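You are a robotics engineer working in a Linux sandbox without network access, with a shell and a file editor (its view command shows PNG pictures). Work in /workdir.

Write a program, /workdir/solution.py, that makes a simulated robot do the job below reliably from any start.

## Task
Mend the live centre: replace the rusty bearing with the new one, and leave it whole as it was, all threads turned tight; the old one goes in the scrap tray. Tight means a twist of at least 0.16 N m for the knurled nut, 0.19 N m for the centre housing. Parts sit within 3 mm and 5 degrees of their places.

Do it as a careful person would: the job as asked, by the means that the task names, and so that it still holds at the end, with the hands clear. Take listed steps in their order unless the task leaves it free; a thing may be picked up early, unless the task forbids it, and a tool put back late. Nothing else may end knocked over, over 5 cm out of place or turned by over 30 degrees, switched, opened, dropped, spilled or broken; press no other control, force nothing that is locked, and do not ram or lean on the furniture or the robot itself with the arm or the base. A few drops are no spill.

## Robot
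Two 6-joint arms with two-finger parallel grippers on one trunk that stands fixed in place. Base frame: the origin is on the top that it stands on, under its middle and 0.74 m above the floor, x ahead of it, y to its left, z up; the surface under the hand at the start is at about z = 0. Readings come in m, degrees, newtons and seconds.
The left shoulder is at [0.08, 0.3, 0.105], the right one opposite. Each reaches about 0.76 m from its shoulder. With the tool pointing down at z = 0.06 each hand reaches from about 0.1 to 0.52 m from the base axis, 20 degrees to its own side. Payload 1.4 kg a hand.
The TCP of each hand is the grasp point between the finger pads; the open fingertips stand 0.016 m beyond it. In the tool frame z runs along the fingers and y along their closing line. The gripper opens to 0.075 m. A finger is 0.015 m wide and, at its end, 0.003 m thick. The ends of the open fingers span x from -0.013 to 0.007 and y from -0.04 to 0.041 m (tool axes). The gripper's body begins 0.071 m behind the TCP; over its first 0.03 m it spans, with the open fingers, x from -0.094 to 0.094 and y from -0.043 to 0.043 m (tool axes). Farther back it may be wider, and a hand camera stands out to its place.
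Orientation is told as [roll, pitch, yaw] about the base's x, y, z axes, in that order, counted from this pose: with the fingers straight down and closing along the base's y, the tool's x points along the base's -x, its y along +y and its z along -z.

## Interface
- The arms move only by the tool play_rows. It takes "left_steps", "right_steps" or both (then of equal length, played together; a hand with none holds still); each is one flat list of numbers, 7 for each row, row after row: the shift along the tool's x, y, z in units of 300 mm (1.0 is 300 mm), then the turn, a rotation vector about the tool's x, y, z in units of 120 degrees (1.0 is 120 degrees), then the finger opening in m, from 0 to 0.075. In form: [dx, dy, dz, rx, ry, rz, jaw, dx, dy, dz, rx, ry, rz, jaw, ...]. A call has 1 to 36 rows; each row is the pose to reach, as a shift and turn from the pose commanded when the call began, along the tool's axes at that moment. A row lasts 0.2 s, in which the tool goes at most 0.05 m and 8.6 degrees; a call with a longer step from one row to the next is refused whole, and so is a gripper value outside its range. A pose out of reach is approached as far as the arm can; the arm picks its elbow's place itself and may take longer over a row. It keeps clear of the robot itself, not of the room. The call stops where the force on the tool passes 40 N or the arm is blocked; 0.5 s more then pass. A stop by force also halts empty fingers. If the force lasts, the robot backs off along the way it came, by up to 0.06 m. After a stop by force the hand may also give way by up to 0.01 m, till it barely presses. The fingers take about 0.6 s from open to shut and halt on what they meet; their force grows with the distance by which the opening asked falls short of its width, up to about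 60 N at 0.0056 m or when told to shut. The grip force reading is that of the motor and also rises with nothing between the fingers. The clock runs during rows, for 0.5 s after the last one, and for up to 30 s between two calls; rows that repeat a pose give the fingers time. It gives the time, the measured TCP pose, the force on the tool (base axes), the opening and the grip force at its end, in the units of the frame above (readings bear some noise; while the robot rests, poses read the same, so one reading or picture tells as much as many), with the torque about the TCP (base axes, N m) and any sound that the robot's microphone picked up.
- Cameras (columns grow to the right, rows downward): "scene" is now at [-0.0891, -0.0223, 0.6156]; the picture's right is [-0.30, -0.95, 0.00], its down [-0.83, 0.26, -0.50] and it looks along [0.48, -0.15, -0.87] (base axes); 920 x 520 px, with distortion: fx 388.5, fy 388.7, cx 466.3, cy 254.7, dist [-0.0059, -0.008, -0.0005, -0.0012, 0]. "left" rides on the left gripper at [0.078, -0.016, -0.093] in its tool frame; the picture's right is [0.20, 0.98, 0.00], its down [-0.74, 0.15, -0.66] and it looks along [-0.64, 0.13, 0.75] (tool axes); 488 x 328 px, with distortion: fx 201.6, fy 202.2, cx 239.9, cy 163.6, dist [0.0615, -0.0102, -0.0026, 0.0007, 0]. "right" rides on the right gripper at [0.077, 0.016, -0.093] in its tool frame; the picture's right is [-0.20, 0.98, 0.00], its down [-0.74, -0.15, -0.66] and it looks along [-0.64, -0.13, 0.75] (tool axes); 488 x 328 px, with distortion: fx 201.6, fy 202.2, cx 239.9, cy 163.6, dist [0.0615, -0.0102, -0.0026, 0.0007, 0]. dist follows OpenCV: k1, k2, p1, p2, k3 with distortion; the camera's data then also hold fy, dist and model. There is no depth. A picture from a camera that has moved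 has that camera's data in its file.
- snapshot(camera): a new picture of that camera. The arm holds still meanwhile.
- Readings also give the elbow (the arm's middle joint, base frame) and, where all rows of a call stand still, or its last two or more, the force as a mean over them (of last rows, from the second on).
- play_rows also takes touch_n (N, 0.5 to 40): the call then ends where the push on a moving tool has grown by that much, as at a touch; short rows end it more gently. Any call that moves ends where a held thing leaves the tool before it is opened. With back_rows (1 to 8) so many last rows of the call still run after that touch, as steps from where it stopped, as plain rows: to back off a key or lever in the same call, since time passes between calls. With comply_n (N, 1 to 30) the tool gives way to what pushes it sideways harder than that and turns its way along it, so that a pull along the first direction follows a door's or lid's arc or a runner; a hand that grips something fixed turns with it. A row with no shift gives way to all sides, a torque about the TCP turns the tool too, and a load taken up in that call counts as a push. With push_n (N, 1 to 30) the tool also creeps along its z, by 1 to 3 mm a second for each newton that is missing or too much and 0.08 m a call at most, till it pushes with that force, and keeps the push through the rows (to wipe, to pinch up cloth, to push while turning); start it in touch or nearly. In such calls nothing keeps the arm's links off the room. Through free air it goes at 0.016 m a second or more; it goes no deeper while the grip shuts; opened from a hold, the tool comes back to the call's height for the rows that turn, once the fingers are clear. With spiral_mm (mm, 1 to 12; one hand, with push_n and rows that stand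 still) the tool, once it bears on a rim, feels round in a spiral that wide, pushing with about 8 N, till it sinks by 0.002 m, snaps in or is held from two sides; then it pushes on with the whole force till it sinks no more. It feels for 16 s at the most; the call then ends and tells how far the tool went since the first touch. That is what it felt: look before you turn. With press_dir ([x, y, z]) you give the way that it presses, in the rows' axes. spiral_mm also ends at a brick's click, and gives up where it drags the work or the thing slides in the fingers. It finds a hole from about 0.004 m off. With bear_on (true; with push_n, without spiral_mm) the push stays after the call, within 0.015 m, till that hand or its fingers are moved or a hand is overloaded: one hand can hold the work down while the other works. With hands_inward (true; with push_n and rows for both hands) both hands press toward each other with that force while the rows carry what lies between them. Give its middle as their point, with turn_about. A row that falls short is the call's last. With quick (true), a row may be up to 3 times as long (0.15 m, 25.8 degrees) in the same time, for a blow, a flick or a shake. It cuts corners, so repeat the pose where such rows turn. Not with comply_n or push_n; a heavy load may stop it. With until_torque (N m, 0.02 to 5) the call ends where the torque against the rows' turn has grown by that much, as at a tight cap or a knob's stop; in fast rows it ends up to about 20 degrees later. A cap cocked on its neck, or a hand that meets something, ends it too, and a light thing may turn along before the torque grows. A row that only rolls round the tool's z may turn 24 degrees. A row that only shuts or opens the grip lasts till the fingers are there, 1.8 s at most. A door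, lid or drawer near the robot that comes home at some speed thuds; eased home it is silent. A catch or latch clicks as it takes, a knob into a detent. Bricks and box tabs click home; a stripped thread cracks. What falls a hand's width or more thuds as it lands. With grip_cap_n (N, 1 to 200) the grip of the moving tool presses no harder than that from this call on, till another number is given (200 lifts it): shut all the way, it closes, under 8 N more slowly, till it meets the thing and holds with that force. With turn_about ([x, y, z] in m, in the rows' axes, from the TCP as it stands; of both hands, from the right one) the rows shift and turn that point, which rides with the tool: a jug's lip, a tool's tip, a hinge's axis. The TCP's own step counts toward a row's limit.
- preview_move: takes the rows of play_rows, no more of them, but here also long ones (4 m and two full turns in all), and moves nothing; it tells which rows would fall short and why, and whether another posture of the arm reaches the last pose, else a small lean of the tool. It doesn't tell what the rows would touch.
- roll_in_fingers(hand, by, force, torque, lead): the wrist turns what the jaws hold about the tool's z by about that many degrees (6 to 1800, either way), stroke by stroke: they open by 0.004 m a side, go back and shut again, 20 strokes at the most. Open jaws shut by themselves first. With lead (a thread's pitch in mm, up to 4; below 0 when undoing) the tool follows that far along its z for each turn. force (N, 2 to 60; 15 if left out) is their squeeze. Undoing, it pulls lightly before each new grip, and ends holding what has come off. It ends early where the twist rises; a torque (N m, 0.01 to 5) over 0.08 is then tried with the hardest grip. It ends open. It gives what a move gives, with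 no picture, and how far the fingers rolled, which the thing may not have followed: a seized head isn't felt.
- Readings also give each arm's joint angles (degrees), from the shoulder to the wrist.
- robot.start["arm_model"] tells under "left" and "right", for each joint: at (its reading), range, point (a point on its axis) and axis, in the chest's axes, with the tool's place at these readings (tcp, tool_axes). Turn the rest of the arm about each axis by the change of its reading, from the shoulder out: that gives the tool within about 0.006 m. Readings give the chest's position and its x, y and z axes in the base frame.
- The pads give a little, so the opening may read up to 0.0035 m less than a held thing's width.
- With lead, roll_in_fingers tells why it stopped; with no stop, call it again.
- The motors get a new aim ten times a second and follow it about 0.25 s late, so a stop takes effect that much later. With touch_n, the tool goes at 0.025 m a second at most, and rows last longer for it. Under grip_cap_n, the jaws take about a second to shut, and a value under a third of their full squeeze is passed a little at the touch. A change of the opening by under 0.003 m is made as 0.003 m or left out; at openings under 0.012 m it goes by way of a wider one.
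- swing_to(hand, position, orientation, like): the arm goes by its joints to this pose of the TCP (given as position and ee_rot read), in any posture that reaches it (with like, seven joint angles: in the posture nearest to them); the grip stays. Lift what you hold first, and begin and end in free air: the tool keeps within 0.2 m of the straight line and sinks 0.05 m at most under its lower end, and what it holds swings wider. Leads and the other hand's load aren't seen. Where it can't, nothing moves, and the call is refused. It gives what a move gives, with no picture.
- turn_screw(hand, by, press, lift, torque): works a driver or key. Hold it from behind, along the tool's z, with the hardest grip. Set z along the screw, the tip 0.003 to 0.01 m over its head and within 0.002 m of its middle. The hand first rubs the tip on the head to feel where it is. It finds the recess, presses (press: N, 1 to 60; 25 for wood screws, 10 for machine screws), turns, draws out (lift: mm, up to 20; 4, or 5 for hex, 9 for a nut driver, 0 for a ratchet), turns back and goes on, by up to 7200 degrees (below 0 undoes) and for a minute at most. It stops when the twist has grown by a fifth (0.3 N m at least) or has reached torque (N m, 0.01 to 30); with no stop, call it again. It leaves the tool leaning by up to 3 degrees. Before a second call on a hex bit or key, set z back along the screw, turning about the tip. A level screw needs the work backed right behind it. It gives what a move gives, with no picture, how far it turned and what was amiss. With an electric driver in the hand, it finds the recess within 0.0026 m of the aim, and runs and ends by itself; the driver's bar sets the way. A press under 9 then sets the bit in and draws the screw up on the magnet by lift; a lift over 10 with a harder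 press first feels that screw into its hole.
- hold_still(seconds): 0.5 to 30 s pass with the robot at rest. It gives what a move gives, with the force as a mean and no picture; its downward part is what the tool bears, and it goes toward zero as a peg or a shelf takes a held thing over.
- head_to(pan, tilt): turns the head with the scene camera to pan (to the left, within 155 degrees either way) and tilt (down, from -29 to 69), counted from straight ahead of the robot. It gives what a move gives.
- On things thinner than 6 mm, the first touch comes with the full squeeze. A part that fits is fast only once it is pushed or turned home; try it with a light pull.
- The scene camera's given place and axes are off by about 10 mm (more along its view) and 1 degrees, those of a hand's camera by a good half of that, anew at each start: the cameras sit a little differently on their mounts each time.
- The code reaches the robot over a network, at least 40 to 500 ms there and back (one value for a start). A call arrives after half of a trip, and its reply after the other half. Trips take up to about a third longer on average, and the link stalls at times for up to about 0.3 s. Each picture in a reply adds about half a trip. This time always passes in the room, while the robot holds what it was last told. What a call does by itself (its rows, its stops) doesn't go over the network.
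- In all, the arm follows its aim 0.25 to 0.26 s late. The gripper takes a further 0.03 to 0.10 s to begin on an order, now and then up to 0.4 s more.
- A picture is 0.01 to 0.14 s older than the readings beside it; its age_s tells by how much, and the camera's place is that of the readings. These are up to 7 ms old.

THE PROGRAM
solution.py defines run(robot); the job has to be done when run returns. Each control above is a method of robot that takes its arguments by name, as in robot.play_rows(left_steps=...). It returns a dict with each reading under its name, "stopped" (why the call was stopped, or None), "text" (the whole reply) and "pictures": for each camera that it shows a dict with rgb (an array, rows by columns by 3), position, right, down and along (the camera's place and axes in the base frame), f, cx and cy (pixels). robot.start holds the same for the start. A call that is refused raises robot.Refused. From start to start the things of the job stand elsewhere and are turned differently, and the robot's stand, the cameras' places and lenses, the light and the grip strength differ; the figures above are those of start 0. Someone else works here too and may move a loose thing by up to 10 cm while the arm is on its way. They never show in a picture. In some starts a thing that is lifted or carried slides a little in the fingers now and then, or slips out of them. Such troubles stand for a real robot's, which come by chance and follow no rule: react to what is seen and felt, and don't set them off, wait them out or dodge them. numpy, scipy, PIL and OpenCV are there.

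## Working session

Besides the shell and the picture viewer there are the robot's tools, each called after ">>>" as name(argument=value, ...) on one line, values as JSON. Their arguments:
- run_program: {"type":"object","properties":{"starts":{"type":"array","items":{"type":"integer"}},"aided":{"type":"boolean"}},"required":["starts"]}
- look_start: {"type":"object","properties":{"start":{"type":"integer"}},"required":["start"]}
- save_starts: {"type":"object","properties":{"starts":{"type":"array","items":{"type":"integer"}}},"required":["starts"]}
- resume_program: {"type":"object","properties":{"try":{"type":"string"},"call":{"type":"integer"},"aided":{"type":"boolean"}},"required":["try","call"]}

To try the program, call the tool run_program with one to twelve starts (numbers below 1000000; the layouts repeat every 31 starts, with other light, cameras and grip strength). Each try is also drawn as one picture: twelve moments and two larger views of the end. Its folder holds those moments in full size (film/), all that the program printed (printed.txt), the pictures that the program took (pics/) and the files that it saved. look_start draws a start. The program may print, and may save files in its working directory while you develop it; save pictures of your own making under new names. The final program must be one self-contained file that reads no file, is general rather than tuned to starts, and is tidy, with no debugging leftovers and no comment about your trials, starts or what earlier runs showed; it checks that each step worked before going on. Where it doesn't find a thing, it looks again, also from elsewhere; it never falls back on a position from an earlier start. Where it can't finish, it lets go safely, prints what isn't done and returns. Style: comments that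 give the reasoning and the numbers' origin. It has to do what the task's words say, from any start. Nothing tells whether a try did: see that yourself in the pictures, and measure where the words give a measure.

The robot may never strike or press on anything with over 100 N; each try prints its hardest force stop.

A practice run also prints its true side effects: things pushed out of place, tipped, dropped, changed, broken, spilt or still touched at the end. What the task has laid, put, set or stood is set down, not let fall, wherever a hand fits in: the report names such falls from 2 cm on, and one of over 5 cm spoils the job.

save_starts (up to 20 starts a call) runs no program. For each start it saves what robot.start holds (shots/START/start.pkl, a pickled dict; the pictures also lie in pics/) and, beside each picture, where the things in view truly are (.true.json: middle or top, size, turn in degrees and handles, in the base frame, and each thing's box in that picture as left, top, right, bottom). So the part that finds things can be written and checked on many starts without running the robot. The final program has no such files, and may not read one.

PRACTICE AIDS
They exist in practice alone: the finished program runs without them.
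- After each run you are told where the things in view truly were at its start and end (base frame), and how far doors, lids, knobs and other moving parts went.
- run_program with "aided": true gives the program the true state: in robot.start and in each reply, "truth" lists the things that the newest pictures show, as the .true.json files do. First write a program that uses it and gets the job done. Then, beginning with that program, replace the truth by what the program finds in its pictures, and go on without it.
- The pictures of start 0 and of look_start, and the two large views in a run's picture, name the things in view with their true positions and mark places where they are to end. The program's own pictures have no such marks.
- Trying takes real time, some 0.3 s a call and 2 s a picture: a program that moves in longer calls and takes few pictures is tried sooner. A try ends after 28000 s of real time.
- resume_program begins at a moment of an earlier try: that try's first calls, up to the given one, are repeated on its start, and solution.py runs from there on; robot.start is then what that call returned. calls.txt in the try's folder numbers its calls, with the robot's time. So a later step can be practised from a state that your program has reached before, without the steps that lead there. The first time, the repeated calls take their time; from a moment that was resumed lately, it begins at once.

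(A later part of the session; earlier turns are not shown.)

>>> run_program(starts=[35,69,61,55,66,92,90,81,99,97,86,77], aided=true)

```text
start 35: the program ran to its end; ended at 396 s after 255 calls; force stops 0; side effects: none; picture: runs/037_start35/film.png
truly, at the start (base frame, m): new bearing middle [0.029, -0.181, 0.006], turned 107.0 degrees; centre housing middle [0.212, -0.156, 0.124], turned -45.0 degrees; scrap top [0.453, -0.382, 0.004], turned -43.0 degrees; scrap tray middle [0.453, -0.382, 0.013], turned -43.0 degrees; leaflet middle [0.449, -0.003, 0.133], turned -39.0 degrees
truly, at the end (base frame, m): new bearing middle [0.029, -0.181, 0.006], turned 107.0 degrees; brass sleeve middle [0.269, -0.345, 0.007], turned -101.0 degrees; thrust race middle [0.264, -0.077, 0.006], turned -80.0 degrees; black distance ring middle [0.149, 0.0, 0.004], turned -15.0 degrees; red bearing middle [0.33, -0.12, 0.005], turned -110.0 degrees; green seal middle [0.268, -0.27, 0.004], turned -79.0 degrees; knurled nut middle [0.134, -0.062, 0.006], turned 25.0 degrees; centre housing middle [0.237, -0.479, 0.078], turned 94.0 degrees; rusty bearing middle [0.451, -0.38, 0.01], turned -180.0 degrees; scrap top [0.453, -0.382, 0.004], turned -43.0 degrees; leaflet middle [0.449, -0.003, 0.133], turned -39.0 degrees
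New bearing: the arm would meet the robot's own body; trying again.
New bearing: the arm would meet the robot's own body; trying again.
New bearing: the arm would meet the robot's own body; trying again.
New bearing: the arm would meet the robot's own body; trying again.
New bearing: the arm would meet the robot's own body; trying again.
New bearing: the arm would meet the robot's own body; trying again.
New bearing: the arm would meet the robot's own body; trying again.
New bearing: the hand has no room there; trying again.
New bearing: the hand has no room there; trying again.
New bearing: the hand has no room there; trying again.
New bearing: the hand has no room there; trying again.
New bearing: the hand has no room there; trying again.
New bearing: the hand has no room there; trying again.
New bearing: the hand has no room there; trying again.
New bearing: the hand has no room there; trying again.
New bearing: the hand has no room there; trying again.
Not done: the new bearing would not go where it belongs.

start 69: the program ran to its end; ended at 780 s after 485 calls; force stops 0; side effects: none; picture: runs/037_start69/film.png
truly, at the start (base frame, m): new bearing middle [0.144, -0.199, 0.006], turned 69.0 degrees; centre housing middle [0.212, -0.156, 0.124], turned -45.0 degrees; scrap top [0.453, -0.382, 0.004], turned -43.0 degrees; scrap tray middle [0.453, -0.382, 0.013], turned -43.0 degrees; leaflet middle [0.332, 0.076, 0.133], turned -28.0 degrees
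truly, at the end (base frame, m): centre housing middle [0.212, -0.156, 0.124], turned -178.0 degrees; rusty bearing middle [0.453, -0.382, 0.01], turned -88.0 degrees; scrap top [0.453, -0.382, 0.004], turned -43.0 degrees; leaflet middle [0.332, 0.076, 0.133], turned -28.0 degrees
The new bearing did not go on; trying again.
The new bearing did not go on; trying again.
The distance ring did not go on; trying again.
The knurled nut did not go on; trying again.
The knurled nut did not go on; trying again.
The knurled nut did not go on; trying again.
The knurled nut is tight.
The centre housing is tight.
The live centre is mended.

start 61: the program ran to its end; ended at 399 s after 249 calls; force stops 0; side effects: none; picture: runs/037_start61/film.png
truly, at the start (base frame, m): new bearing middle [0.066, -0.137, 0.006], turned 152.0 degrees; centre housing middle [0.141, -0.085, 0.124], turned -45.0 degrees; scrap top [0.382, -0.311, 0.004], turned -43.0 degrees; scrap tray middle [0.382, -0.311, 0.013], turned -43.0 degrees; leaflet middle [0.254, 0.074, 0.133], turned -31.0 degrees
truly, at the end (base frame, m): new bearing middle [0.001, -0.064, 0.006], turned 152.0 degrees; brass sleeve middle [0.297, -0.418, 0.007], turned -139.0 degrees; thrust race middle [0.251, -0.374, 0.006], turned -135.0 degrees; black distance ring middle [0.237, -0.27, 0.004], turned -131.0 degrees; red bearing middle [0.402, -0.179, 0.005], turned -94.0 degrees; green seal middle [0.298, -0.182, 0.004], turned -84.0 degrees; knurled nut middle [0.24, -0.192, 0.006], turned -44.0 degrees; centre housing middle [-0.086, -0.136, 0.078], turned -121.0 degrees; rusty bearing middle [0.377, -0.312, 0.01], turned -115.0 degrees; scrap top [0.382, -0.311, 0.004], turned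 -43.0 degrees; leaflet middle [0.254, 0.074, 0.133], turned -31.0 degrees; scrap tray middle [0.382, -0.311, 0.013], turned -43.0 degrees
Looking for the new bearing.
New bearing: the hand has no room there; trying again.
New bearing: the hand has no room there; trying again.
New bearing: the hand has no room there; trying again.
New bearing: the hand has no room there; trying again.
New bearing: the hand has no room there; trying again.
New bearing: the hand has no room there; trying again.
New bearing: the hand has no room there; trying again.
New bearing: the hand has no room there; trying again.
New bearing: the hand has no room there; trying again.
New bearing: the hand has no room there; trying again.
New bearing: the hand has no room there; trying again.
New bearing: the hand has no room there; trying again.
New bearing: the hand has no room there; trying again.
New bearing: the hand has no room there; trying again.
New bearing: the hand has no room there; trying again.
New bearing: the hand has no room there; trying again.
Not done: the new bearing would not go where it belongs.

start 55: the program ran to its end; ended at 837 s after 443 calls; force stops 1, the hardest at 40 N; side effects: none; picture: runs/037_start55/film.png
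truly, at the start (base frame, m): new bearing middle [0.238, 0.222, 0.006], turned 104.0 degrees; centre housing middle [0.19, -0.11, 0.124], turned -90.0 degrees; scrap top [0.2, -0.44, 0.004], turned -88.0 degrees; scrap tray middle [0.2, -0.44, 0.013], turned -88.0 degrees; leaflet middle [0.389, -0.031, 0.133], turned -91.0 degrees
truly, at the end (base frame, m): new bearing middle [0.19, -0.11, 0.058], turned 123.0 degrees; thrust race middle [0.19, -0.11, 0.083], turned -91.0 degrees; black distance ring middle [0.19, -0.11, 0.093], turned -86.0 degrees; green seal middle [0.19, -0.11, 0.11], turned -87.0 degrees; knurled nut middle [0.19, -0.11, 0.121], turned -53.0 degrees; centre housing middle [0.19, -0.11, 0.124], turned 137.0 degrees; rusty bearing middle [0.197, -0.436, 0.01], turned 170.0 degrees; scrap top [0.2, -0.44, 0.004], turned -88.0 degrees; leaflet middle [0.389, -0.031, 0.133], turned -91.0 degrees
The knurled nut is tight.
The centre housing is tight.
The live centre is mended.

start 66: the program ran to its end; ended at 419 s after 253 calls; force stops 0; side effects: none; picture: runs/037_start66/film.png
truly, at the start (base frame, m): new bearing middle [0.029, -0.181, 0.006], turned 107.0 degrees; centre housing middle [0.212, -0.156, 0.124], turned -45.0 degrees; scrap top [0.453, -0.382, 0.004], turned -43.0 degrees; scrap tray middle [0.453, -0.382, 0.013], turned -43.0 degrees; leaflet middle [0.449, -0.003, 0.133], turned -39.0 degrees
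truly, at the end (base frame, m): new bearing middle [0.029, -0.181, 0.006], turned 107.0 degrees; brass sleeve middle [0.281, -0.343, 0.007], turned -99.0 degrees; thrust race middle [0.357, -0.15, 0.006], turned -108.0 degrees; black distance ring middle [0.15, -0.002, 0.004], turned -16.0 degrees; red bearing middle [0.314, -0.106, 0.005], turned -110.0 degrees; green seal middle [0.266, -0.271, 0.004], turned -77.0 degrees; knurled nut middle [0.133, -0.061, 0.006], turned 24.0 degrees; centre housing middle [0.234, -0.475, 0.078], turned 99.0 degrees; rusty bearing middle [0.449, -0.38, 0.01], turned -173.0 degrees; scrap top [0.453, -0.382, 0.004], turned -43.0 degrees; leaflet middle [0.449, -0.003, 0.133], turned -39.0 degrees
New bearing: the arm would meet the robot's own body; trying again.
New bearing: the arm would meet the robot's own body; trying again.
New bearing: the arm would meet the robot's own body; trying again.
New bearing: the arm would meet the robot's own body; trying again.
New bearing: the arm would meet the robot's own body; trying again.
New bearing: the arm would meet the robot's own body; trying again.
New bearing: the arm would meet the robot's own body; trying again.
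New bearing: the hand has no room there; trying again.
New bearing: the hand has no room there; trying again.
New bearing: the hand has no room there; trying again.
New bearing: the hand has no room there; trying again.
New bearing: the hand has no room there; trying again.
New bearing: the hand has no room there; trying again.
New bearing: the hand has no room there; trying again.
New bearing: the hand has no room there; trying again.
New bearing: the hand has no room there; trying again.
Not done: the new bearing would not go where it belongs.

start 92: the program ran to its end; ended at 741 s after 454 calls; force stops 0; side effects: none; picture: runs/037_start92/film.png
truly, at the start (base frame, m): new bearing middle [0.066, -0.137, 0.006], turned 152.0 degrees; centre housing middle [0.141, -0.085, 0.124], turned -45.0 degrees; scrap top [0.382, -0.311, 0.004], turned -43.0 degrees; scrap tray middle [0.382, -0.311, 0.013], turned -43.0 degrees; leaflet middle [0.254, 0.074, 0.133], turned -31.0 degrees
truly, at the end (base frame, m): centre housing middle [0.141, -0.085, 0.124], turned -123.0 degrees; rusty bearing middle [0.377, -0.309, 0.01], turned -116.0 degrees; scrap top [0.382, -0.311, 0.004], turned -43.0 degrees; leaflet middle [0.254, 0.074, 0.133], turned -31.0 degrees; scrap tray middle [0.382, -0.311, 0.013], turned -43.0 degrees
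The knurled nut is tight.
The centre housing is tight.
The live centre is mended.

start 90: the program ran to its end; ended at 768 s after 485 calls; force stops 0; side effects: none; picture: runs/037_start90/film.png
truly, at the start (base frame, m): new bearing middle [0.074, 0.163, 0.006], turned -179.0 degrees; centre housing middle [0.19, 0.09, 0.124], turned -90.0 degrees; scrap top [0.2, -0.24, 0.004], turned -88.0 degrees; leaflet middle [0.414, 0.129, 0.133], turned -102.0 degrees; scrap tray middle [0.2, -0.24, 0.013], turned -88.0 degrees
truly, at the end (base frame, m): centre housing middle [0.19, 0.09, 0.124], turned 161.0 degrees; rusty bearing middle [0.193, -0.243, 0.01], turned 99.0 degrees; scrap top [0.2, -0.24, 0.004], turned -88.0 degrees; leaflet middle [0.414, 0.129, 0.133], turned -102.0 degrees; scrap tray middle [0.2, -0.24, 0.013], turned -88.0 degrees
The new bearing did not go on; trying again.
The knurled nut is tight.
The centre housing is tight.
The live centre is mended.

start 81: the program ran to its end; ended at 547 s after 373 calls; force stops 0; side effects: none; picture: runs/037_start81/film.png
truly, at the start (base frame, m): new bearing middle [0.01, -0.108, 0.006], turned 46.0 degrees; centre housing middle [0.212, -0.156, 0.124], turned -45.0 degrees; scrap top [0.453, -0.382, 0.004], turned -43.0 degrees; scrap tray middle [0.453, -0.382, 0.013], turned -43.0 degrees; leaflet middle [0.306, 0.046, 0.133], turned -43.0 degrees
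truly, at the end (base frame, m): new bearing middle [0.212, -0.156, 0.058], turned -5.0 degrees; brass sleeve middle [0.212, -0.156, 0.07], turned -39.0 degrees; thrust race middle [0.212, -0.156, 0.083], turned -51.0 degrees; red bearing middle [0.212, -0.156, 0.102], turned -45.0 degrees; green seal middle [0.212, -0.156, 0.11], turned -38.0 degrees; knurled nut middle [0.16, -0.038, 0.006], turned -3.0 degrees; centre housing middle [0.329, -0.566, 0.078], turned 87.0 degrees; rusty bearing middle [0.455, -0.382, 0.01], turned -174.0 degrees; scrap top [0.453, -0.382, 0.004], turned -43.0 degrees; leaflet middle [0.306, 0.046, 0.133], turned -43.0 degrees
Knurled nut: the knurled nut slipped out; trying again.
Knurled nut: the hand has no room there; trying again.
Knurled nut: the hand has no room there; trying again.
Knurled nut: the hand has no room there; trying again.
Knurled nut: the hand has no room there; trying again.
Knurled nut: the hand has no room there; trying again.
Knurled nut: the hand has no room there; trying again.
Knurled nut: the hand has no room there; trying again.
Knurled nut: the hand has no room there; trying again.
Knurled nut: the hand has no room there; trying again.
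Knurled nut: the hand has no room there; trying again.
Knurled nut: the hand has no room there; trying again.
Knurled nut: the hand has no room there; trying again.
Knurled nut: the hand has no room there; trying again.
Knurled nut: the hand has no room there; trying again.
Not done: the knurled nut would not go where it belongs.

start 99: the program ran to its end; ended at 775 s after 545 calls; force stops 0; side effects: none; picture: runs/037_start99/film.png
truly, at the start (base frame, m): new bearing middle [0.019, -0.16, 0.006], turned -3.0 degrees; centre housing middle [0.212, -0.156, 0.124], turned -45.0 degrees; scrap top [0.453, -0.382, 0.004], turned -43.0 degrees; scrap tray middle [0.453, -0.382, 0.013], turned -43.0 degrees; leaflet middle [0.378, -0.011, 0.133], turned -34.0 degrees
truly, at the end (base frame, m): new bearing middle [0.417, -0.222, 0.006], turned -132.0 degrees; brass sleeve middle [0.298, -0.416, 0.007], turned -105.0 degrees; thrust race middle [0.237, -0.416, 0.006], turned -109.0 degrees; black distance ring middle [0.327, -0.298, 0.004], turned 20.0 degrees; red bearing middle [0.282, -0.34, 0.005], turned -98.0 degrees; green seal middle [0.119, -0.079, 0.004], turned -21.0 degrees; knurled nut middle [0.268, -0.268, 0.006], turned -41.0 degrees; centre housing middle [0.333, -0.566, 0.078], turned 86.0 degrees; rusty bearing middle [0.452, -0.381, 0.01], turned -142.0 degrees; scrap top [0.453, -0.382, 0.004], turned -43.0 degrees; leaflet middle [0.378, -0.011, 0.133], turned -34.0 degrees
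Rusty bearing: the fixture does not show in the hand camera; trying again.
New bearing: the fixture does not show in the hand camera; trying again.
New bearing: the fixture does not show in the hand camera; trying again.
New bearing: the fixture does not show in the hand camera; trying again.
New bearing: the fixture does not show in the hand camera; trying again.
New bearing: the fixture does not show in the hand camera; trying again.
New bearing: the fixture does not show in the hand camera; trying again.
New bearing: the fixture does not show in the hand camera; trying again.
New bearing: the fixture does not show in the hand camera; trying again.
Not done: the new bearing would not go where it belongs.

start 97: the program ran to its end; ended at 499 s after 254 calls; force stops 0; side effects: none; picture: runs/037_start97/film.png
truly, at the start (base frame, m): new bearing middle [0.029, -0.181, 0.006], turned 107.0 degrees; centre housing middle [0.212, -0.156, 0.124], turned -45.0 degrees; scrap top [0.453, -0.382, 0.004], turned -43.0 degrees; scrap tray middle [0.453, -0.382, 0.013], turned -43.0 degrees; leaflet middle [0.449, -0.003, 0.133], turned -39.0 degrees
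truly, at the end (base frame, m): new bearing middle [0.029, -0.181, 0.006], turned 107.0 degrees; brass sleeve middle [0.263, -0.079, 0.007], turned -78.0 degrees; thrust race middle [0.327, -0.285, 0.006], turned -72.0 degrees; black distance ring middle [0.149, -0.002, 0.004], turned 47.0 degrees; red bearing middle [0.328, -0.121, 0.005], turned -96.0 degrees; green seal middle [0.268, -0.271, 0.004], turned -66.0 degrees; knurled nut middle [0.136, -0.062, 0.006], turned 27.0 degrees; centre housing middle [0.235, -0.474, 0.078], turned 99.0 degrees; rusty bearing middle [0.452, -0.381, 0.01], turned -175.0 degrees; scrap top [0.453, -0.382, 0.004], turned -43.0 degrees; leaflet middle [0.449, -0.003, 0.133], turned -39.0 degrees
New bearing: the arm would meet the robot's own body; trying again.
New bearing: the arm would meet the robot's own body; trying again.
New bearing: the arm would meet the robot's own body; trying again.
New bearing: the hand has no room there; trying again.
New bearing: the hand has no room there; trying again.
New bearing: the hand has no room there; trying again.
New bearing: the hand has no room there; trying again.
New bearing: the hand has no room there; trying again.
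New bearing: the hand has no room there; trying again.
New bearing: the hand has no room there; trying again.
New bearing: the hand has no room there; trying again.
New bearing: the hand has no room there; trying again.
New bearing: the hand has no room there; trying again.
New bearing: the hand has no room there; trying again.
New bearing: the hand has no room there; trying again.
New bearing: the hand has no room there; trying again.
Not done: the new bearing would not go where it belongs.

start 86: the program ran to its end; ended at 720 s after 446 calls; force stops 0; side effects: none; picture: runs/037_start86/film.png
truly, at the start (base frame, m): new bearing middle [0.238, 0.222, 0.006], turned 104.0 degrees; centre housing middle [0.19, -0.11, 0.124], turned -90.0 degrees; scrap top [0.2, -0.44, 0.004], turned -88.0 degrees; scrap tray middle [0.2, -0.44, 0.013], turned -88.0 degrees; leaflet middle [0.389, -0.031, 0.133], turned -91.0 degrees
truly, at the end (base frame, m): new bearing middle [0.19, -0.11, 0.058], turned 113.0 degrees; thrust race middle [0.19, -0.11, 0.083], turned -81.0 degrees; red bearing middle [0.19, -0.11, 0.102], turned -79.0 degrees; green seal middle [0.19, -0.11, 0.11], turned -83.0 degrees; centre housing middle [0.19, -0.11, 0.124], turned 131.0 degrees; rusty bearing middle [0.198, -0.439, 0.01], turned 158.0 degrees; scrap top [0.2, -0.44, 0.004], turned -88.0 degrees; leaflet middle [0.389, -0.031, 0.133], turned -91.0 degrees
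The knurled nut is tight.
The centre housing is tight.
The live centre is mended.

start 77: the program ran to its end; ended at 1206 s after 842 calls; force stops 0; side effects: none; picture: runs/037_start77/film.png
truly, at the start (base frame, m): new bearing middle [0.174, -0.03, 0.006], turned -19.0 degrees; centre housing middle [0.14, -0.11, 0.124], turned -90.0 degrees; leaflet middle [0.409, -0.234, 0.133], turned -87.0 degrees; scrap tray middle [0.15, -0.44, 0.013], turned -88.0 degrees
truly, at the end (base frame, m): new bearing middle [0.14, -0.11, 0.058], turned -98.0 degrees; brass sleeve middle [0.281, 0.022, 0.013], turned 151.0 degrees; thrust race middle [0.18, 0.075, 0.006], turned -84.0 degrees; black distance ring middle [0.236, -0.224, 0.004], turned -82.0 degrees; red bearing middle [0.254, -0.074, 0.005], turned -22.0 degrees; green seal middle [0.222, 0.016, 0.004], turned -94.0 degrees; knurled nut middle [0.136, 0.034, 0.006], turned -57.0 degrees; centre housing middle [0.31, -0.518, 0.078], turned 30.0 degrees; rusty bearing middle [0.148, -0.437, 0.01], turned 117.0 degrees; scrap top [0.15, -0.44, 0.004], turned -88.0 degrees; leaflet middle [0.409, -0.234, 0.133], turned -87.0 degrees
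oking for the brass spacer.
Brass spacer: it is not where it seemed to be; trying again.
Looking for the brass spacer.
Looking for the brass spacer.
Looking for the brass spacer.
Looking for the brass spacer.
Brass spacer: it is not where it seemed to be; trying again.
Looking for the brass spacer.
Looking for the brass spacer.
Looking for the brass spacer.
Looking for the brass spacer.
Brass spacer: it is not where it seemed to be; trying again.
Looking for the brass spacer.
Looking for the brass spacer.
Looking for the brass spacer.
Looking for the brass spacer.
Brass spacer: it is not where it seemed to be; trying again.
Looking for the brass spacer.
Looking for the brass spacer.
Looking for the brass spacer.
Looking for the brass spacer.
Brass spacer: it is not where it seemed to be; trying again.
Looking for the brass spacer.
Looking for the brass spacer.
Looking for the brass spacer.
Looking for the brass spacer.
Brass spacer: it is not where it seemed to be; trying again.
Looking for the brass spacer.
Looking for the brass spacer.
Looking for the brass spacer.
Looking for the brass spacer.
Brass spacer: it is not where it seemed to be; trying again.
Looking for the brass spacer.
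Looking for the brass spacer.
Looking for the brass spacer.
Looking for the brass spacer.
Brass spacer: it is not where it seemed to be; trying again.
Looking for the brass spacer.
Looking for the brass spacer.
Looking for the brass spacer.
Looking for the brass spacer.
Brass spacer: it is not where it seemed to be; trying again.
Looking for the brass spacer.
Looking for the brass spacer.
Looking for the brass spacer.
Looking for the brass spacer.
Brass spacer: it is not where it seemed to be; trying again.
Looking for the brass spacer.
Looking for the brass spacer.
Looking for the brass spacer.
Looking for the brass spacer.
Brass spacer: it is not where it seemed to be; trying again.
Looking for the brass spacer.
Looking for the brass spacer.
Looking for the brass spacer.
Looking for the brass spacer.
Brass spacer: it is not where it seemed to be; trying again.
Looking for the brass spacer.
Looking for the brass spacer.
Looking for the brass spacer.
Looking for the brass spacer.
Brass spacer: it is not where it seemed to be; trying again.
Looking for the brass spacer.
Looking for the brass spacer.
Looking for the brass spacer.
Looking for the brass spacer.
Brass spacer: it is not where it seemed to be; trying again.
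Not done: the brass spacer would not go where it belongs.
```

```bash
cd /workdir; grep -n "=== new bearing" runs/037_start35/out.txt | head -3; awk '/=== new bearing/{c++} c>=1 && c<=4' runs/037_start35/out.txt | cut -c1-420 | head -70
```

```text
392:=== new bearing: mount
400:=== new bearing: mount
412:=== new bearing: mount
=== new bearing: mount
  stance yaw_rel -25 tilt -10 room 1
    #187 t=329.1 play_ r n=19 p=[42.0, -172.9, 54.3] e=[-2.2, 9.4, 77.2] F=[0.0, 2.5, 0.9] Tz=-0.03 o=0.0529 g=0.0 ["right hand out of reach, approached as far as the arm can: row 18 (row 18: the arm would meet the robot's body; short by 0.01 m and 3.0 degrees)"]
    #188 snapshot right
  loose new bearing [0.87: o1.00 c1.00 t0.44] [0.0318, -0.182, 0.0005, -0.0] off [ 2.55 -1.38  0.53] tint [-0.32 -1.22 -0.1 ]
   REFUSED swing_to it found no way there; nothing moved
    #189 t=330.2 play_ r n=5 p=[42.4, -172.6, 54.2] e=[-2.2, 9.3, 77.6] F=[-0.3, 1.2, 1.7] Tz=-0.05 o=0.0529 g=0.1 ["right hand out of reach, approached as far as the arm can: row 1 (row 1: the arm would meet the robot's body; short by 0.021 m and 3.0 degrees)"]
PRINT New bearing: the arm would meet the robot's own body; trying again.
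=== new bearing: mount
   REFUSED swing_to it found no way there; nothing moved
    #190 t=331.5 play_ r n=3 p=[42.5, -172.7, 54.1] e=[-2.1, 9.3, 77.8] F=[0.7, 1.9, 0.2] Tz=-0.03 o=0.0559 g=0.1 
   REFUSED swing_to it found no way there; nothing moved
    #191 t=332.6 play_ r n=2 p=[43.0, -173.7, 60.6] e=[-1.9, 8.4, 77.9] F=[-0.3, 0.0, -1.9] Tz=-0.02 o=0.0559 g=0.1 
    #192 t=333.7 head_ r n=0 p=[43.0, -173.8, 60.7] e=[-1.9, 8.4, 77.9] F=[0.4, 0.7, -2.5] Tz=-0.05 o=0.0559 g=0.1 
    #193 snapshot scene
  feet [0.96: o0.96 c0.88 t1.00] [-0.0017, 0.0066, 0.0104, -0.0155, -0.0071, -0.0013]
  stance yaw_rel -30 tilt -30 room -2
   REFUSED swing_to it found no way there; nothing moved
    #194 t=336.5 play_ r n=10 p=[41.9, -172.4, 78.1] e=[-2.7, 28.8, 73.5] F=[0.7, 0.3, 0.9] Tz=-0.05 o=0.0529 g=0.0 ["right hand out of reach, approached as far as the arm can: row 8 (row 8: the arm would meet the robot's body; short by 0.017 m and 2.0 degrees)"]
PRINT New bearing: the arm would meet the robot's own body; trying again.
=== new bearing: mount
    #195 t=337.4 swing r n=0 p=[41.7, -171.9, 77.5] e=[-2.6, 28.7, 73.5] F=[0.4, 0.8, -0.2] Tz=-0.01 o=0.0529 g=0.1 
    #196 t=338.6 play_ r n=3 p=[42.2, -174.6, 78.2] e=[-1.9, 29.1, 73.9] F=[-0.2, 2.9, -0.8] Tz=0.01 o=0.0559 g=0.1 
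    #197 t=339.6 head_ r n=0 p=[42.2, -174.7, 78.2] e=[-1.9, 29.1, 74.0] F=[0.4, 2.4, -0.8] Tz=0.03 o=0.0559 g=0.1 
    #198 snapshot scene
  feet [0.89: o0.89 c0.72 t1.00] [-0.0035, 0.0045, 0.0039, -0.0158, -0.0016, -0.0033]
  stance yaw_rel -25 tilt -20 room -6
    #199 t=341.7 play_ r n=8 p=[44.0, -180.4, 78.8] e=[-2.6, 20.8, 79.2] F=[0.9, 0.5, 0.5] Tz=0.01 o=0.0529 g=0.1 ["right hand out of reach, approached as far as the arm can: row 5 (row 5: the arm would meet the robot's body; short by 0.005 m and 0.0 degrees)"]
PRINT New bearing: the arm would meet the robot's own body; trying again.
=== new bearing: mount
    #200 t=342.5 swing r n=0 p=[43.9, -177.9, 77.5] e=[-2.3, 20.1, 79.2] F=[0.0, 0.6, 0.1] Tz=0.03 o=0.0529 g=0.0 
    #201 t=344.2 play_ r n=3 p=[44.9, -181.0, 79.6] e=[-1.9, 21.2, 79.5] F=[-0.6, 0.0, -0.9] Tz=-0.06 o=0.0559 g=0.0 
    #202 t=345.3 head_ r n=0 p=[44.9, -181.0, 79.6] e=[-1.9, 21.2, 79.5] F=[0.5, 0.1, -0.9] Tz=-0.03 o=0.0559 g=0.1 
    #203 snapshot scene
  feet [0.86: o0.86 c0.68 t1.00] [-0.0021, 0.0082, 0.0121, -0.0138, -0.0075, -0.0012]
  stance yaw_rel 40 tilt -30 room -10
    #204 t=350.1 play_ r n=20 p=[27.5, -169.6, 70.7] e=[-2.2, 30.3, 150.3] F=[-0.3, -0.3, 1.3] Tz=0.08 o=0.0529 g=0.1 ["right hand out of reach, approached as far as the arm can: row 18 (row 18: the arm would meet the robot's body; short by 0.016 m and 4.0 degrees)"]
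PRINT New bearing: the arm would meet the robot's own body; trying again.
```

```bash
cd /workdir; cat dev/x10.py; cat /tmp/w/balks.py; ls /tmp/w | head -100
```

```text
import re
def run(robot):
    arm=Arm(robot,'right'); arm.error=arm.error*0; arm.anchor(); OPEN=0.03 if robot.start["truth"][0]["centre"][1]<0 else 0.05; arm.play(np.array([arm.aim]*2),OPEN); M0=arm.chain.forward(arm.aim); D=[]
    rng=np.random.default_rng(int(abs(robot.start['right_position'][0])*1e5)+1); t0=_time.time(); 
    def P(b,r,z,yaw,tilt): return np.r_[arm.base+r*about(2,b)[:2,0],z,b+yaw,tilt]
    def ok(ps):
        q=arm.chain.joints(tool_frame(ps)); return ((q>arm.chain.limits[0]+2)&(q<arm.chain.limits[1]-2)).all(-1), self_clearance(arm,q)
    b0=float(arm.bearing_to(arm.pose))
    while _time.time()-t0<330:
        kind=rng.choice(list('FFFGMMPP')); yaw,tilt=rng.uniform(-112,112),rng.choice([0,0,rng.uniform(-35,35),rng.uniform(-35,35)])
        z=rng.choice([0.016,0.016,rng.uniform(0.016,0.08),rng.uniform(0.016,0.08)])
        if kind=='F':
            s=rng.choice([1,-1]); e=arm.base+[rng.uniform(-0.06,0.06),s*0.08]; a=e+0.13*about(2,s*rng.uniform(50,110))[:2,0]
        elif kind=='G':
            e=arm.base+[0.02,rng.uniform(-0.12,0.12)]; a=e+0.15*about(2,rng.uniform(-20,20))[:2,0]
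        elif kind=='M':
            z=rng.choice([z,z,rng.uniform(0.08,0.2)]); e=np.zeros(2); a=0.17*about(2,rng.uniform(-170,20))[:2,0]
        else:
            z=rng.uniform(0.06,0.25); b=rng.uniform(-100,60); a=arm.base+0.22*about(2,b)[:2,0]; e=arm.base+0.03*about(2,b)[:2,0]
            if z>0.15: tilt=rng.uniform(0,50); yaw*=0.5
        ba=float(arm.bearing_to(a)); be=float(arm.bearing_to((a+e)/2)) if kind!='P' else ba
        A,E=np.r_[a,z,be+yaw,tilt],np.r_[e,z,be+yaw,tilt]; line=np.linspace(A,E,40); able,c=ok(line)
        k=np.argmax(c<0)
        if c[0]<0.02 or not k or not able[:min(k+3,40)].all(): continue
        top=np.r_[a,max(z,0.11),A[3:]]
        W=[P(b0+(ba-b0)*f,r,0.13,yaw*f,0) for f,r in ((0.33,0.25),(0.66,0.2),(1,0.18))] if kind!='M' or ba>85 else [P((b0+ba)/2*0.8,0.28,0.13,0,0),P(min(ba,45),0.3,0.13,yaw/2,0)]
        W=np.array(W+[top,A,E]); way=np.vstack([np.linspace(p,q,6) for p,q in zip(W[:-2],W[1:-1])]); able,c=ok(way)
        if not able.all() or c.min()<0.005: continue
        jaw=rng.choice([0.025,0.04,0.055,0.07])
        rows=nudge_of(inverse(M0)@tool_frame(W)); rows=np.c_[rows[:,:3]/0.3,rows[:,3:]/np.radians(120),[jaw]*len(W)]
        try: t=robot.preview_move(right_steps=rows.ravel().tolist())['text']
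        except robot.Refused: continue
        D.append((kind,A,E,OPEN,len(W),t))
    _pk.dump(D,open('pre.pkl','wb'))
import sys,builtins,glob,pickle; sys.path[:0]=['/workdir/dev','/workdir/dev/src']
builtins.say=lambda *a:None
from g_job import *
np.set_printoptions(precision=1,suppress=True,linewidth=200)
import re
class R: start=pickle.load(open('/workdir/shots/4/start.pkl','rb'))
arms={s[0]:Arm(R,s) for s in ('left','right')}; ok=[]
for f in sorted(glob.glob('/workdir/runs/03[012]_*/out.txt')):
    out=[]
    for l in open(f):
        m=re.search(r'#\d+ t=\S+ play_ (.) n=\d+ p=(\[.*?\]) e=(\[.*?\]) .* o=(\S+)',l)
        if not m: continue
        arm=arms[m[1]]; q=arm.chain.joints(frame(np.array(eval(m[2]))/1000,Rotation.from_euler('xyz',eval(m[3]),degrees=True).as_matrix()@TOOL_DOWN))
        sc=self_clearance(arm,q)*1000
        if 'would meet' in l:
            c,r=body(arm,q); out.append((round(sc),round(float((distances(c,MAST).min(-1)-r).min())*1000),round(float(m[4])*1000)))
        elif sc<0: ok.append((f.split('/')[-2],round(sc),round(float(m[4])*1000)))
    if out: print(f.split('/')[-2],out[:14])
import collections
print(collections.Counter(o[0] for o in ok)); print(sorted(ok,key=lambda o:o[1])[:20])
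P.pkl
aims.py
balks.py
band.py
basin.py
d0.txt
d1.txt
dips.py
e1.py
e2.py
e3.py
e30.py
e31.py
e4.py
ed1.py
ed2.py
f0.txt
f1.txt
fitb.pkl
fitb.py
fitb0.pkl
fitb1.pkl
fitb2.py
fitc.py
headnew.py
hyst.pkl
hyst.py
hyst2.py
hyst3.py
mast.py
mast2.py
mv.py
nut.py
p4.py
pre.py
r1.py
r2.py
reachmap.py
set1.pkl
sh.py
show.py
sl.py
slips.py
snaps.py
src_026
src_030
src_031
src_032
sw.py
thr.py
```

```bash
cd /workdir; awk '/=== knurled nut: mount/{c++} c>=1 && c<=3' runs/037_start81/out.txt | cut -c1-330 | head -50; echo; echo ------ 99; awk '/=== rusty bearing: scrap/{c++} c>=1' runs/037_start99/out.txt | cut -c1-300 | grep -v "^    #" | head -90
```

```text
=== knurled nut: mount
  stance yaw_rel 5 tilt 0 room 31
    #321 t=498.7 play_ r n=9 p=[130.9, -62.3, 47.7] e=[2.2, -0.2, 76.9] F=[-0.5, -0.3, 1.6] Tz=0.01 o=0.0475 g=0.1 
    #322 snapshot right
  loose knurled nut [0.94: o0.94 c0.96 t0.95] [0.136, -0.061, -0.0005, 0.0] off [ 0.81  0.85 -1.06] tint [-1.08 -0.34 -0.08]
    #323 t=500.5 play_ r n=5 p=[136.7, -61.7, 25.5] e=[1.7, -0.4, 77.3] F=[-0.1, -0.2, 1.8] Tz=-0.02 o=0.0475 g=0.1 
    #324 t=501.9 play_ r n=4 p=[134.9, -62.0, 18.2] e=[1.4, -0.2, 77.4] F=[1.8, 1.3, 11.6] Tz=0.01 o=0.0475 g=0.0 
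  touch: over 2.2 depth 5 side [ 1.55 -0.39]
    #325 t=503.9 play_ r n=3 p=[134.0, -61.9, 18.2] e=[1.9, -0.2, 77.2] F=[0.6, 0.3, 5.1] Tz=0.02 o=0.0289 g=30.5 
        T knurled nut [0.137, -0.063, 0.006] tilt 0 z [0.0, 0.012]
    #326 snapshot right
  held knurled nut [0.86: o0.86 c0.95 t0.59] [0.0, -0.0004, -0.0003, 0.0006, 0.0019, -0.0] tint [-1.74 -0.29 -0.07]
  taken [-1.41 -0.39 18.34]
    #327 t=505.2 play_ r n=3 p=[136.5, -61.5, 47.1] e=[1.9, 0.0, 77.3] F=[0.0, 1.0, -2.7] Tz=-0.05 o=0.0289 g=31.1 
        T knurled nut [0.138, -0.06, 0.034] tilt 0 z [0.028, 0.04]
=== knurled nut: mount
  stance yaw_rel 0 tilt -0 room 46
    #328 t=507.8 play_ r n=7 p=[202.6, -127.4, 173.7] e=[1.7, -4.0, 51.1] F=[0.0, -0.3, -0.5] Tz=0.01 o=0.0 g=30.0 ['heard: thud', 'stopped in row 6 (right hand): the held thing left the tool; the commanded pose is now the measured one']
        T knurled nut [0.16, -0.038, 0.006] tilt 180 z [0.0, 0.012]
PRINT Knurled nut: the knurled nut slipped out; trying again.
=== knurled nut: mount
    #329 t=508.6 swing r n=0 p=[202.6, -127.4, 173.7] e=[1.7, -4.0, 51.1] F=[0.5, 0.2, 0.4] Tz=0.0 o=0.0 g=29.9 
    #330 t=510.2 play_ r n=3 p=[202.5, -127.3, 173.7] e=[1.6, -4.0, 51.1] F=[0.5, 0.3, 0.2] Tz=0.05 o=0.0555 g=0.1 
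    #331 t=511.3 head_ r n=0 p=[202.5, -127.3, 173.7] e=[1.6, -4.0, 51.1] F=[0.3, 0.9, -0.4] Tz=0.01 o=0.0555 g=0.1 
    #332 snapshot scene
  feet [1.00: o1.00 c0.93 t1.00] [0.0023, -0.0021, -0.004, 0.0002, -0.0063, -0.0139]
  stance yaw_rel 20 tilt 0 room -6
PRINT Knurled nut: the hand has no room there; trying again.

------ 99
=== rusty bearing: scrap
  stance yaw_rel 0 tilt 0 room 18
  fixture NOT SEEN [0.46: o1.00 c0.30 t0.81] [0.1833, 0.5623, 0.2669, 0.4926, 1.4694, -0.6589, 0.004, 0.0009, 0.0018, -0.2637, -0.8326]
  fixture NOT SEEN [0.46: o1.00 c0.30 t0.81] [0.1882, 0.5925, 0.2648, 0.4836, 1.477, -0.6484, 0.004, 0.0009, 0.0019, -0.263, -0.83]
PRINT Rusty bearing: the fixture does not show in the hand camera; trying again.
=== rusty bearing: scrap
  feet [1.00: o1.00 c0.92 t1.00] [-0.0059, -0.0073, -0.008, 0.0106, -0.0067, 0.0076]
  stance yaw_rel 0 tilt 0 room 18
  fixture [0.52: o1.00 c0.34 t0.83]  [ 0.21  0.57  0.3   0.45  1.52 -0.63  3.92  0.94  1.86 -0.26 -0.82] shift [-0.27 -0.25 -0.05 -0.15 -0.09]
        T rusty bearing [0.213, -0.155, 0.068] tilt 0 z [0.062, 0.073]
        T rusty bearing [0.214, -0.155, 0.144] tilt 0 z [0.139, 0.15]
=== rusty bearing: scrap
  stance yaw_rel -55 tilt -0 room 62
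        T rusty bearing [0.452, -0.382, 0.121] tilt 3 z [0.114, 0.128]
  tray [0.86: o0.86 c0.85 t0.78] [0.4517, -0.3847, 0.0062, 137.3374]
        T rusty bearing [0.452, -0.383, 0.031] tilt 0 z [0.026, 0.037]
        T rusty bearing [0.453, -0.382, 0.012] tilt 0 z [0.006, 0.018]
        T rusty bearing [0.453, -0.382, 0.01] tilt 0 z [0.004, 0.015]
  touch: over -4.8 depth 9 side [ 0.25 -0.93]
  feet [1.00: o1.00 c0.92 t1.00] [-0.0059, -0.0074, -0.0081, 0.0105, -0.0068, 0.0076]
=== new bearing: mount
  stance yaw_rel -35 tilt 0 room 9
  loose new bearing [1.00: o1.00 c1.00 t0.52] [0.0187, -0.1585, 0.0012, -0.0] off [-0.33  1.24  1.15] tint [-0.44 -1.17 -0.09]
  touch: over 1.1 depth 5 side [ 1.24 -3.35]
        T new bearing [0.021, -0.161, 0.006] tilt 0 z [0.0, 0.011]
  held new bearing [1.00: o1.00 c1.00 t0.53] [-0.0002, -0.0002, 0.0002, 0.0008, -0.0014, -0.0] tint [-0.78 -1.13 -0.09]
  taken [-3.13 -0.23 18.82]
        T new bearing [0.022, -0.16, 0.035] tilt 1 z [0.03, 0.041]
=== new bearing: mount
  stance yaw_rel 0 tilt 0 room 16
        T new bearing [0.209, -0.157, 0.147] tilt 2 z [0.141, 0.153]
        T new bearing [0.211, -0.156, 0.141] tilt 3 z [0.135, 0.148]
  fixture [1.00: o1.00 c1.00 t0.98]  [ 0.21  0.57  0.3   0.53  1.47 -0.82  3.95  0.92  1.84 -0.26 -0.82] shift [-0.22 -0.27  0.04  0.19 -0.08]
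  held new bearing [1.00: o1.00 c1.00 t0.54] [-0.0001, -0.0, 0.0001, 0.0005, -0.0011, 0.0] tint [-0.7  -1.11 -0.11]
  grasp [-3.06 -0.25 18.75] level at 0.1
  held est-true mm [ 1.8  -0.32  0.62] tilt est 3.0 true 3
  plumb miss [-1.48 -0.85] over 10.1
        T new bearing [0.209, -0.156, 0.142] tilt 3 z [0.135, 0.148]
  plumb miss [ 0.71 -0.4 ] over 10.1
  plumb miss [ 0.94 -0.19] over 9.7
        T new bearing [0.211, -0.157, 0.141] tilt 3 z [0.134, 0.148]
  plumb miss [-0.59 -0.62] over 9.5
        T new bearing [0.209, -0.157, 0.141] tilt 3 z [0.135, 0.148]
  plumb miss [0.68 0.31] over 9.5
        T new bearing [0.209, -0.159, 0.141] tilt 3 z [0.135, 0.148]
  plumb miss [1.35 1.83] over 9.5
  held est-true mm [1.13 0.15 0.01] tilt est 2.5 true 3
        T new bearing [0.212, -0.157, 0.12] tilt 4 z [0.114, 0.127]
  dipped to [ -0.93  -1.66 -11.09]
        T new bearing [0.212, -0.155, 0.103] tilt 0 z [0.097, 0.108]
  stage 0.097 residual [ 0.49  0.33 -0.04]
        T new bearing [0.212, -0.155, 0.082] tilt 0 z [0.076, 0.087]
  stage 0.077 residual [ 0.55  0.21 -0.77]
        T new bearing [0.212, -0.156, 0.062] tilt 0 z [0.057, 0.068]
  stage 0.057 residual [-0.43 -0.16 -0.24]
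        T new bearing [0.212, -0.155, 0.058] tilt 0 z [0.052, 0.063]
  touch: over -0.3 depth 5 side [-0.35 -0.04]
  stage 0.052 residual [-0.35 -0.04 -0.28]
  fixture NOT SEEN [0.46: o1.00 c0.31 t0.80] [0.2284, 0.533, 0.2518, 0.5303, 1.513, -0.7258, 0.0039, 0.001, 0.0018, -0.2488, -0.8174]
  fixture NOT SEEN [0.46: o1.00 c0.31 t0.80] [0.2815, 0.5589, 0.237, 0.5364, 1.5623, -0.668, 0.0039, 0.001, 0.0019, -0.258, -0.8241]
PRINT New bearing: the fixture does not show in the hand camera; trying again.
=== new bearing: mount
  held new bearing [0.50: o0.70 c0.77 t0.25] [-0.0001, 0.0, 0.0001, -0.0, -0.0024, 0.0] tint [-0.95 -1.09 -0.02]
  grasp [-3.01 -0.22 18.69] level at 0.0
  held est-true mm [ 0.63 -1.15 -0.65] tilt est 0.5 true 0
  touch: over -0.3 depth 5 side [-0.42 -0.15]
  stage 0.052 residual [-0.42 -0.15 -0.27]
  feet [1.00: o1.00 c0.92 t1.00] [-0.0059, -0.0073, -0.008, 0.0105, -0.0068, 0.0076]
  stance yaw_rel 0 tilt 0 room 18
  fixture [1.00: o1.00 c1.00 t0.98]  [ 0.22  0.58  0.28  0.46  1.41 -0.66  3.95  0.94  1.96 -0.27 -0.83] shift [ 0.04  0.54  0.07 -0.15  0.07]
  fixture [1.00: o1.00 c1.00 t0.98]  [ 0.22  0.58  0.3   0.52  1.46 -0.72  3.95  0.92  1.98 -0.27 -0.83] shift [-0.1  -0.38  0.02  0.06 -0.07]
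  fixture [1.00: o1.00 c0.99 t0.97]  [ 0.22  0.6   0.32  0.47  1.5  -0.61  3.92  0.94  1.96 -0.27 -0.83] shift [ 0.1   0.08 -0.22 -0.12  0.01]
  fixture [1.00: o1.00 c0.98 t0.98]  [ 0.21  0.54  0.28  0.51  1.44 -0.73  3.94  0.94  2.02 -0.27 -0.83] shift [0.02 0.07 0.43 0.12 0.06]
  fixture [0.51: o1.00 c0.34 t0.82]  [ 0.18  0.6   0.31  0.42  1.49 -0.66  3.97  0.87  1.91 -0.28 -0.83] shift [ 0.26 -0.1  -0.51 -0.1  -0.01]
  fixture [0.54: o1.00 c0.36 t0.82]  [ 0.21  0.55  0.3   0.39  1.49 -0.77  3.92  0.84  1.97 -0.28 -0.83] shift [0.1  0.14 0.26 0.13 0.1 ]
        T new bearing [0.212, -0.156, 0.065] tilt 0 z [0.059, 0.071]
        T new bearing [0.212, -0.155, 0.143] tilt 0 z [0.137, 0.149]
=== new bearing: mount
  stance yaw_rel 0 tilt 0 room 16
        T new bearing [0.211, -0.157, 0.14] tilt 3 z [0.134, 0.147]
  fixture [1.00: o1.00 c1.00 t0.97]  [ 0.22  0.56  0.28  0.53  1.44 -0.79  3.94  0.82  1.97 -0.28 -0.84] shift [-0.49 -0.23  0.09  0.03 -0.14]
  held new bearing [1.00: o1.00 c1.00 t0.56] [-0.0, -0.0001, -0.0015, -0.0002, 0.0007, 0.0] tint [-0.63 -1.05 -0.12]
  grasp [ 0.27 -0.09 21.54] level at 0.5
  held est-true mm [ 1.23 -0.23  0.47] tilt est 3.0 true 3
  plumb miss [-0.7   0.21] over 9.0
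  plumb miss [ 0.15 -0.82] over 8.6
  plumb miss [-0.14 -0.51] over 8.6
  held est-true mm [ 0.75 -0.47  0.08] tilt est 2.9 true 3
        T new bearing [0.212, -0.156, 0.12] tilt 3 z [0.114, 0.127]
  dipped to [ -1.18  -0.61 -10.71]
```

```bash
cd /workdir; grep -n "T brass" runs/037_start77/out.txt | tail -8; awk '/=== brass spacer: mount/{c++} c>=1 && c<=2' runs/037_start77/out.txt | cut -c1-300 | head -70
```

```text
530:        T brass sleeve [0.079, 0.071, 0.072] tilt 91 z [0.053, 0.09]
537:        T brass sleeve [0.081, 0.071, 0.024] tilt 91 z [0.006, 0.043]
539:        T brass sleeve [0.081, 0.073, 0.013] tilt 91 z [-0.006, 0.031]
760:        T brass sleeve [0.081, 0.074, 0.013] tilt 89 z [-0.006, 0.031]
765:        T brass sleeve [0.081, 0.073, 0.036] tilt 89 z [0.018, 0.055]
769:        T brass sleeve [0.284, 0.019, 0.075] tilt 90 z [0.057, 0.093]
776:        T brass sleeve [0.282, 0.023, 0.029] tilt 90 z [0.011, 0.047]
778:        T brass sleeve [0.281, 0.022, 0.013] tilt 90 z [-0.006, 0.031]
=== brass spacer: mount
  stance yaw_rel 5 tilt 0 room 30
    #417 t=637.6 play_ r n=10 p=[281.5, 33.9, 47.3] e=[2.0, -0.9, 57.2] F=[-2.9, -4.3, -1.4] Tz=-0.03 o=0.0437 g=0.1 
    #418 snapshot right
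  loose brass spacer [0.30: o0.30 c0.89 t0.63] [0.2835, 0.029, 0.0001, 0.0] off [-2.73 -1.45 -1.1 ] tint [-0.55  0.83  0.24]
PRINT Looking for the brass spacer.
    #419 snapshot right
  spy brass spacer [0.30: o0.30 c0.83 t0.65] [0.283, 0.029, 0.0002, -0.0] tint [-0.55  0.85  0.24]
    #420 t=641.1 play_ r n=12 p=[264.9, -243.1, 413.9] e=[7.8, -65.6, 6.7] F=[0.9, 0.2, -0.4] Tz=0.0 o=0.0398 g=0.1 
    #421 t=642.2 head_ r n=0 p=[264.9, -243.3, 413.9] e=[7.8, -65.7, 6.6] F=[0.4, 0.1, -0.5] Tz=0.09 o=0.0398 g=0.0 
    #422 snapshot scene
  feet [1.00: o1.00 c0.98 t1.00] [0.0061, 0.004, 0.0161, -0.004, 0.0131, -0.0067]
  spy brass spacer [0.52: o0.52 c0.97 t0.44] [0.2864, 0.0234, 0.0, 0.0] tint [-0.23  0.38  0.09]
  stance yaw_rel 10 tilt 0 room 25
    #423 t=646.0 play_ r n=12 p=[279.1, 22.2, 45.1] e=[1.5, -0.2, 62.3] F=[-0.4, 0.2, 1.5] Tz=-0.05 o=0.0437 g=0.1 
    #424 snapshot right
  loose brass spacer [0.39: o0.39 c0.80 t0.77] [0.2842, 0.0306, -0.0008, -0.0] off [-2.23  7.19 -0.84] tint [-0.56  0.86  0.24]
PRINT Looking for the brass spacer.
    #425 snapshot right
  spy brass spacer [0.42: o0.42 c0.75 t0.78] [0.2842, 0.0304, -0.0007, 0.0] tint [-0.57  0.86  0.25]
    #426 t=649.6 play_ r n=12 p=[264.8, -241.9, 411.5] e=[7.4, -65.5, 7.4] F=[-0.4, 0.8, -1.4] Tz=0.05 o=0.0398 g=0.0 
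    #427 t=650.7 head_ r n=0 p=[264.8, -242.0, 411.5] e=[7.4, -65.5, 7.3] F=[0.1, 0.8, -1.2] Tz=0.03 o=0.0398 g=0.0 
    #428 snapshot scene
  feet [1.00: o1.00 c0.98 t1.00] [0.0062, 0.0037, 0.0161, -0.0045, 0.013, -0.0067]
  spy brass spacer [0.55: o0.55 c0.96 t0.44] [0.2864, 0.0234, 0.0, 0.0] tint [-0.23  0.38  0.1 ]
  stance yaw_rel 10 tilt 0 room 25
    #429 t=654.5 play_ r n=12 p=[278.3, 22.9, 44.2] e=[1.3, 0.0, 62.2] F=[-0.1, 0.3, 1.3] Tz=-0.03 o=0.0437 g=0.1 
    #430 snapshot right
  loose brass spacer [0.39: o0.39 c0.84 t0.78] [0.283, 0.0306, -0.0002, -0.0] off [-3.46  7.16 -0.21] tint [-0.56  0.85  0.24]
PRINT Looking for the brass spacer.
    #431 snapshot right
  spy brass spacer [0.30: o0.30 c0.78 t0.78] [0.2831, 0.031, -0.0004, 0.0] tint [-0.58  0.85  0.24]
    #432 t=658.1 play_ r n=12 p=[265.3, -242.3, 411.7] e=[7.8, -65.5, 6.6] F=[0.5, 0.2, -2.0] Tz=0.04 o=0.0398 g=0.0 
    #433 t=659.2 head_ r n=0 p=[265.3, -242.8, 411.5] e=[8.0, -65.4, 6.2] F=[0.3, 0.5, -2.3] Tz=0.09 o=0.0398 g=0.2 
    #434 snapshot scene
  feet [1.00: o1.00 c0.98 t1.00] [0.0062, 0.0037, 0.0162, -0.0045, 0.013, -0.0067]
  spy brass spacer [0.52: o0.52 c0.96 t0.43] [0.2865, 0.0234, 0.0, 0.0] tint [-0.22  0.36  0.1 ]
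  stance yaw_rel 10 tilt 0 room 25
    #435 t=663.1 play_ r n=12 p=[279.1, 22.3, 44.9] e=[1.4, 0.0, 62.1] F=[-0.5, -0.9, 1.6] Tz=-0.05 o=0.0437 g=0.0 
    #436 snapshot right
  loose brass spacer [0.30: o0.30 c0.81 t0.80] [0.2832, 0.031, -0.001, -0.0] off [-3.33  7.52 -1.04] tint [-0.55  0.86  0.24]
PRINT Looking for the brass spacer.
    #437 snapshot right
  spy brass spacer [0.36: o0.36 c0.78 t0.83] [0.2829, 0.0302, -0.0002, 0.0] tint [-0.56  0.86  0.24]
    #438 t=666.7 play_ r n=12 p=[265.8, -243.4, 412.4] e=[7.9, -65.5, 6.4] F=[0.4, -0.4, -1.3] Tz=0.07 o=0.0398 g=0.1 
    #439 t=667.8 head_ r n=0 p=[265.7, -243.8, 412.6] e=[8.1, -65.5, 6.0] F=[0.4, 0.0, -1.2] Tz=0.01 o=0.0398 g=0.0 
    #440 snapshot scene
  feet [1.00: o1.00 c0.98 t1.00] [0.0061, 0.0038, 0.0162, -0.0044, 0.0131, -0.0067]
  spy brass spacer [0.61: o0.61 c0.97 t0.44] [0.2863, 0.0234, 0.0, 0.0] tint [-0.22  0.36  0.09]
PRINT Brass spacer: it is not where it seemed to be; trying again.
=== brass spacer: mount
    #441 t=669.4 head_ r n=0 p=[265.7, -243.8, 412.7] e=[8.1, -65.5, 6.0] F=[0.3, -1.0, -0.5] Tz=0.02 o=0.0398 g=0.1 
    #442 snapshot scene
  feet [1.00: o1.00 c0.98 t1.00] [0.0061, 0.0038, 0.0161, -0.0044, 0.0131, -0.0066]
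  watch [0.93: o0.93 c0.81 t0.75] [0.3085, -0.5153, -0.0011, -0.0]
  stance yaw_rel 10 tilt 0 room 25
    #443 t=673.0 play_ r n=12 p=[279.7, 21.9, 44.3] e=[1.5, 0.0, 62.3] F=[0.1, 0.8, 1.2] Tz=-0.04 o=0.0437 g=0.1 
    #444 snapshot right
  loose brass spacer [0.42: o0.42 c0.84 t0.78] [0.2835, 0.0299, 0.0002, 0.0] off [-2.88  6.48  0.16] tint [-0.59  0.87  0.24]
PRINT Looking for the brass spacer.
    #445 snapshot right
  spy brass spacer [0.39: o0.39 c0.77 t0.76] [0.284, 0.0299, -0.0002, 0.0] tint [-0.59  0.88  0.25]
    #446 t=676.6 play_ r n=12 p=[266.1, -243.0, 411.3] e=[7.5, -65.3, 7.1] F=[-0.8, 0.8, -2.8] Tz=0.07 o=0.0398 g=0.0 
    #447 t=677.7 head_ r n=0 p=[266.2, -243.1, 411.4] e=[7.5, -65.4, 7.0] F=[0.8, 0.3, -2.1] Tz=0.05 o=0.0398 g=0.0 
    #448 snapshot scene
  feet [1.00: o1.00 c0.98 t1.00] [0.0062, 0.0038, 0.0162, -0.0044, 0.013, -0.0067]
  spy brass spacer [0.58: o0.58 c0.97 t0.46] [0.2861, 0.0233, -0.0, 0.0] tint [-0.23  0.38  0.11]
  stance yaw_rel 10 tilt 0 room 25
    #449 t=681.6 play_ r n=12 p=[278.3, 22.8, 44.0] e=[1.5, 0.0, 62.2] F=[0.0, 0.7, 1.3] Tz=-0.04 o=0.0437 g=0.0 
    #450 snapshot right
```

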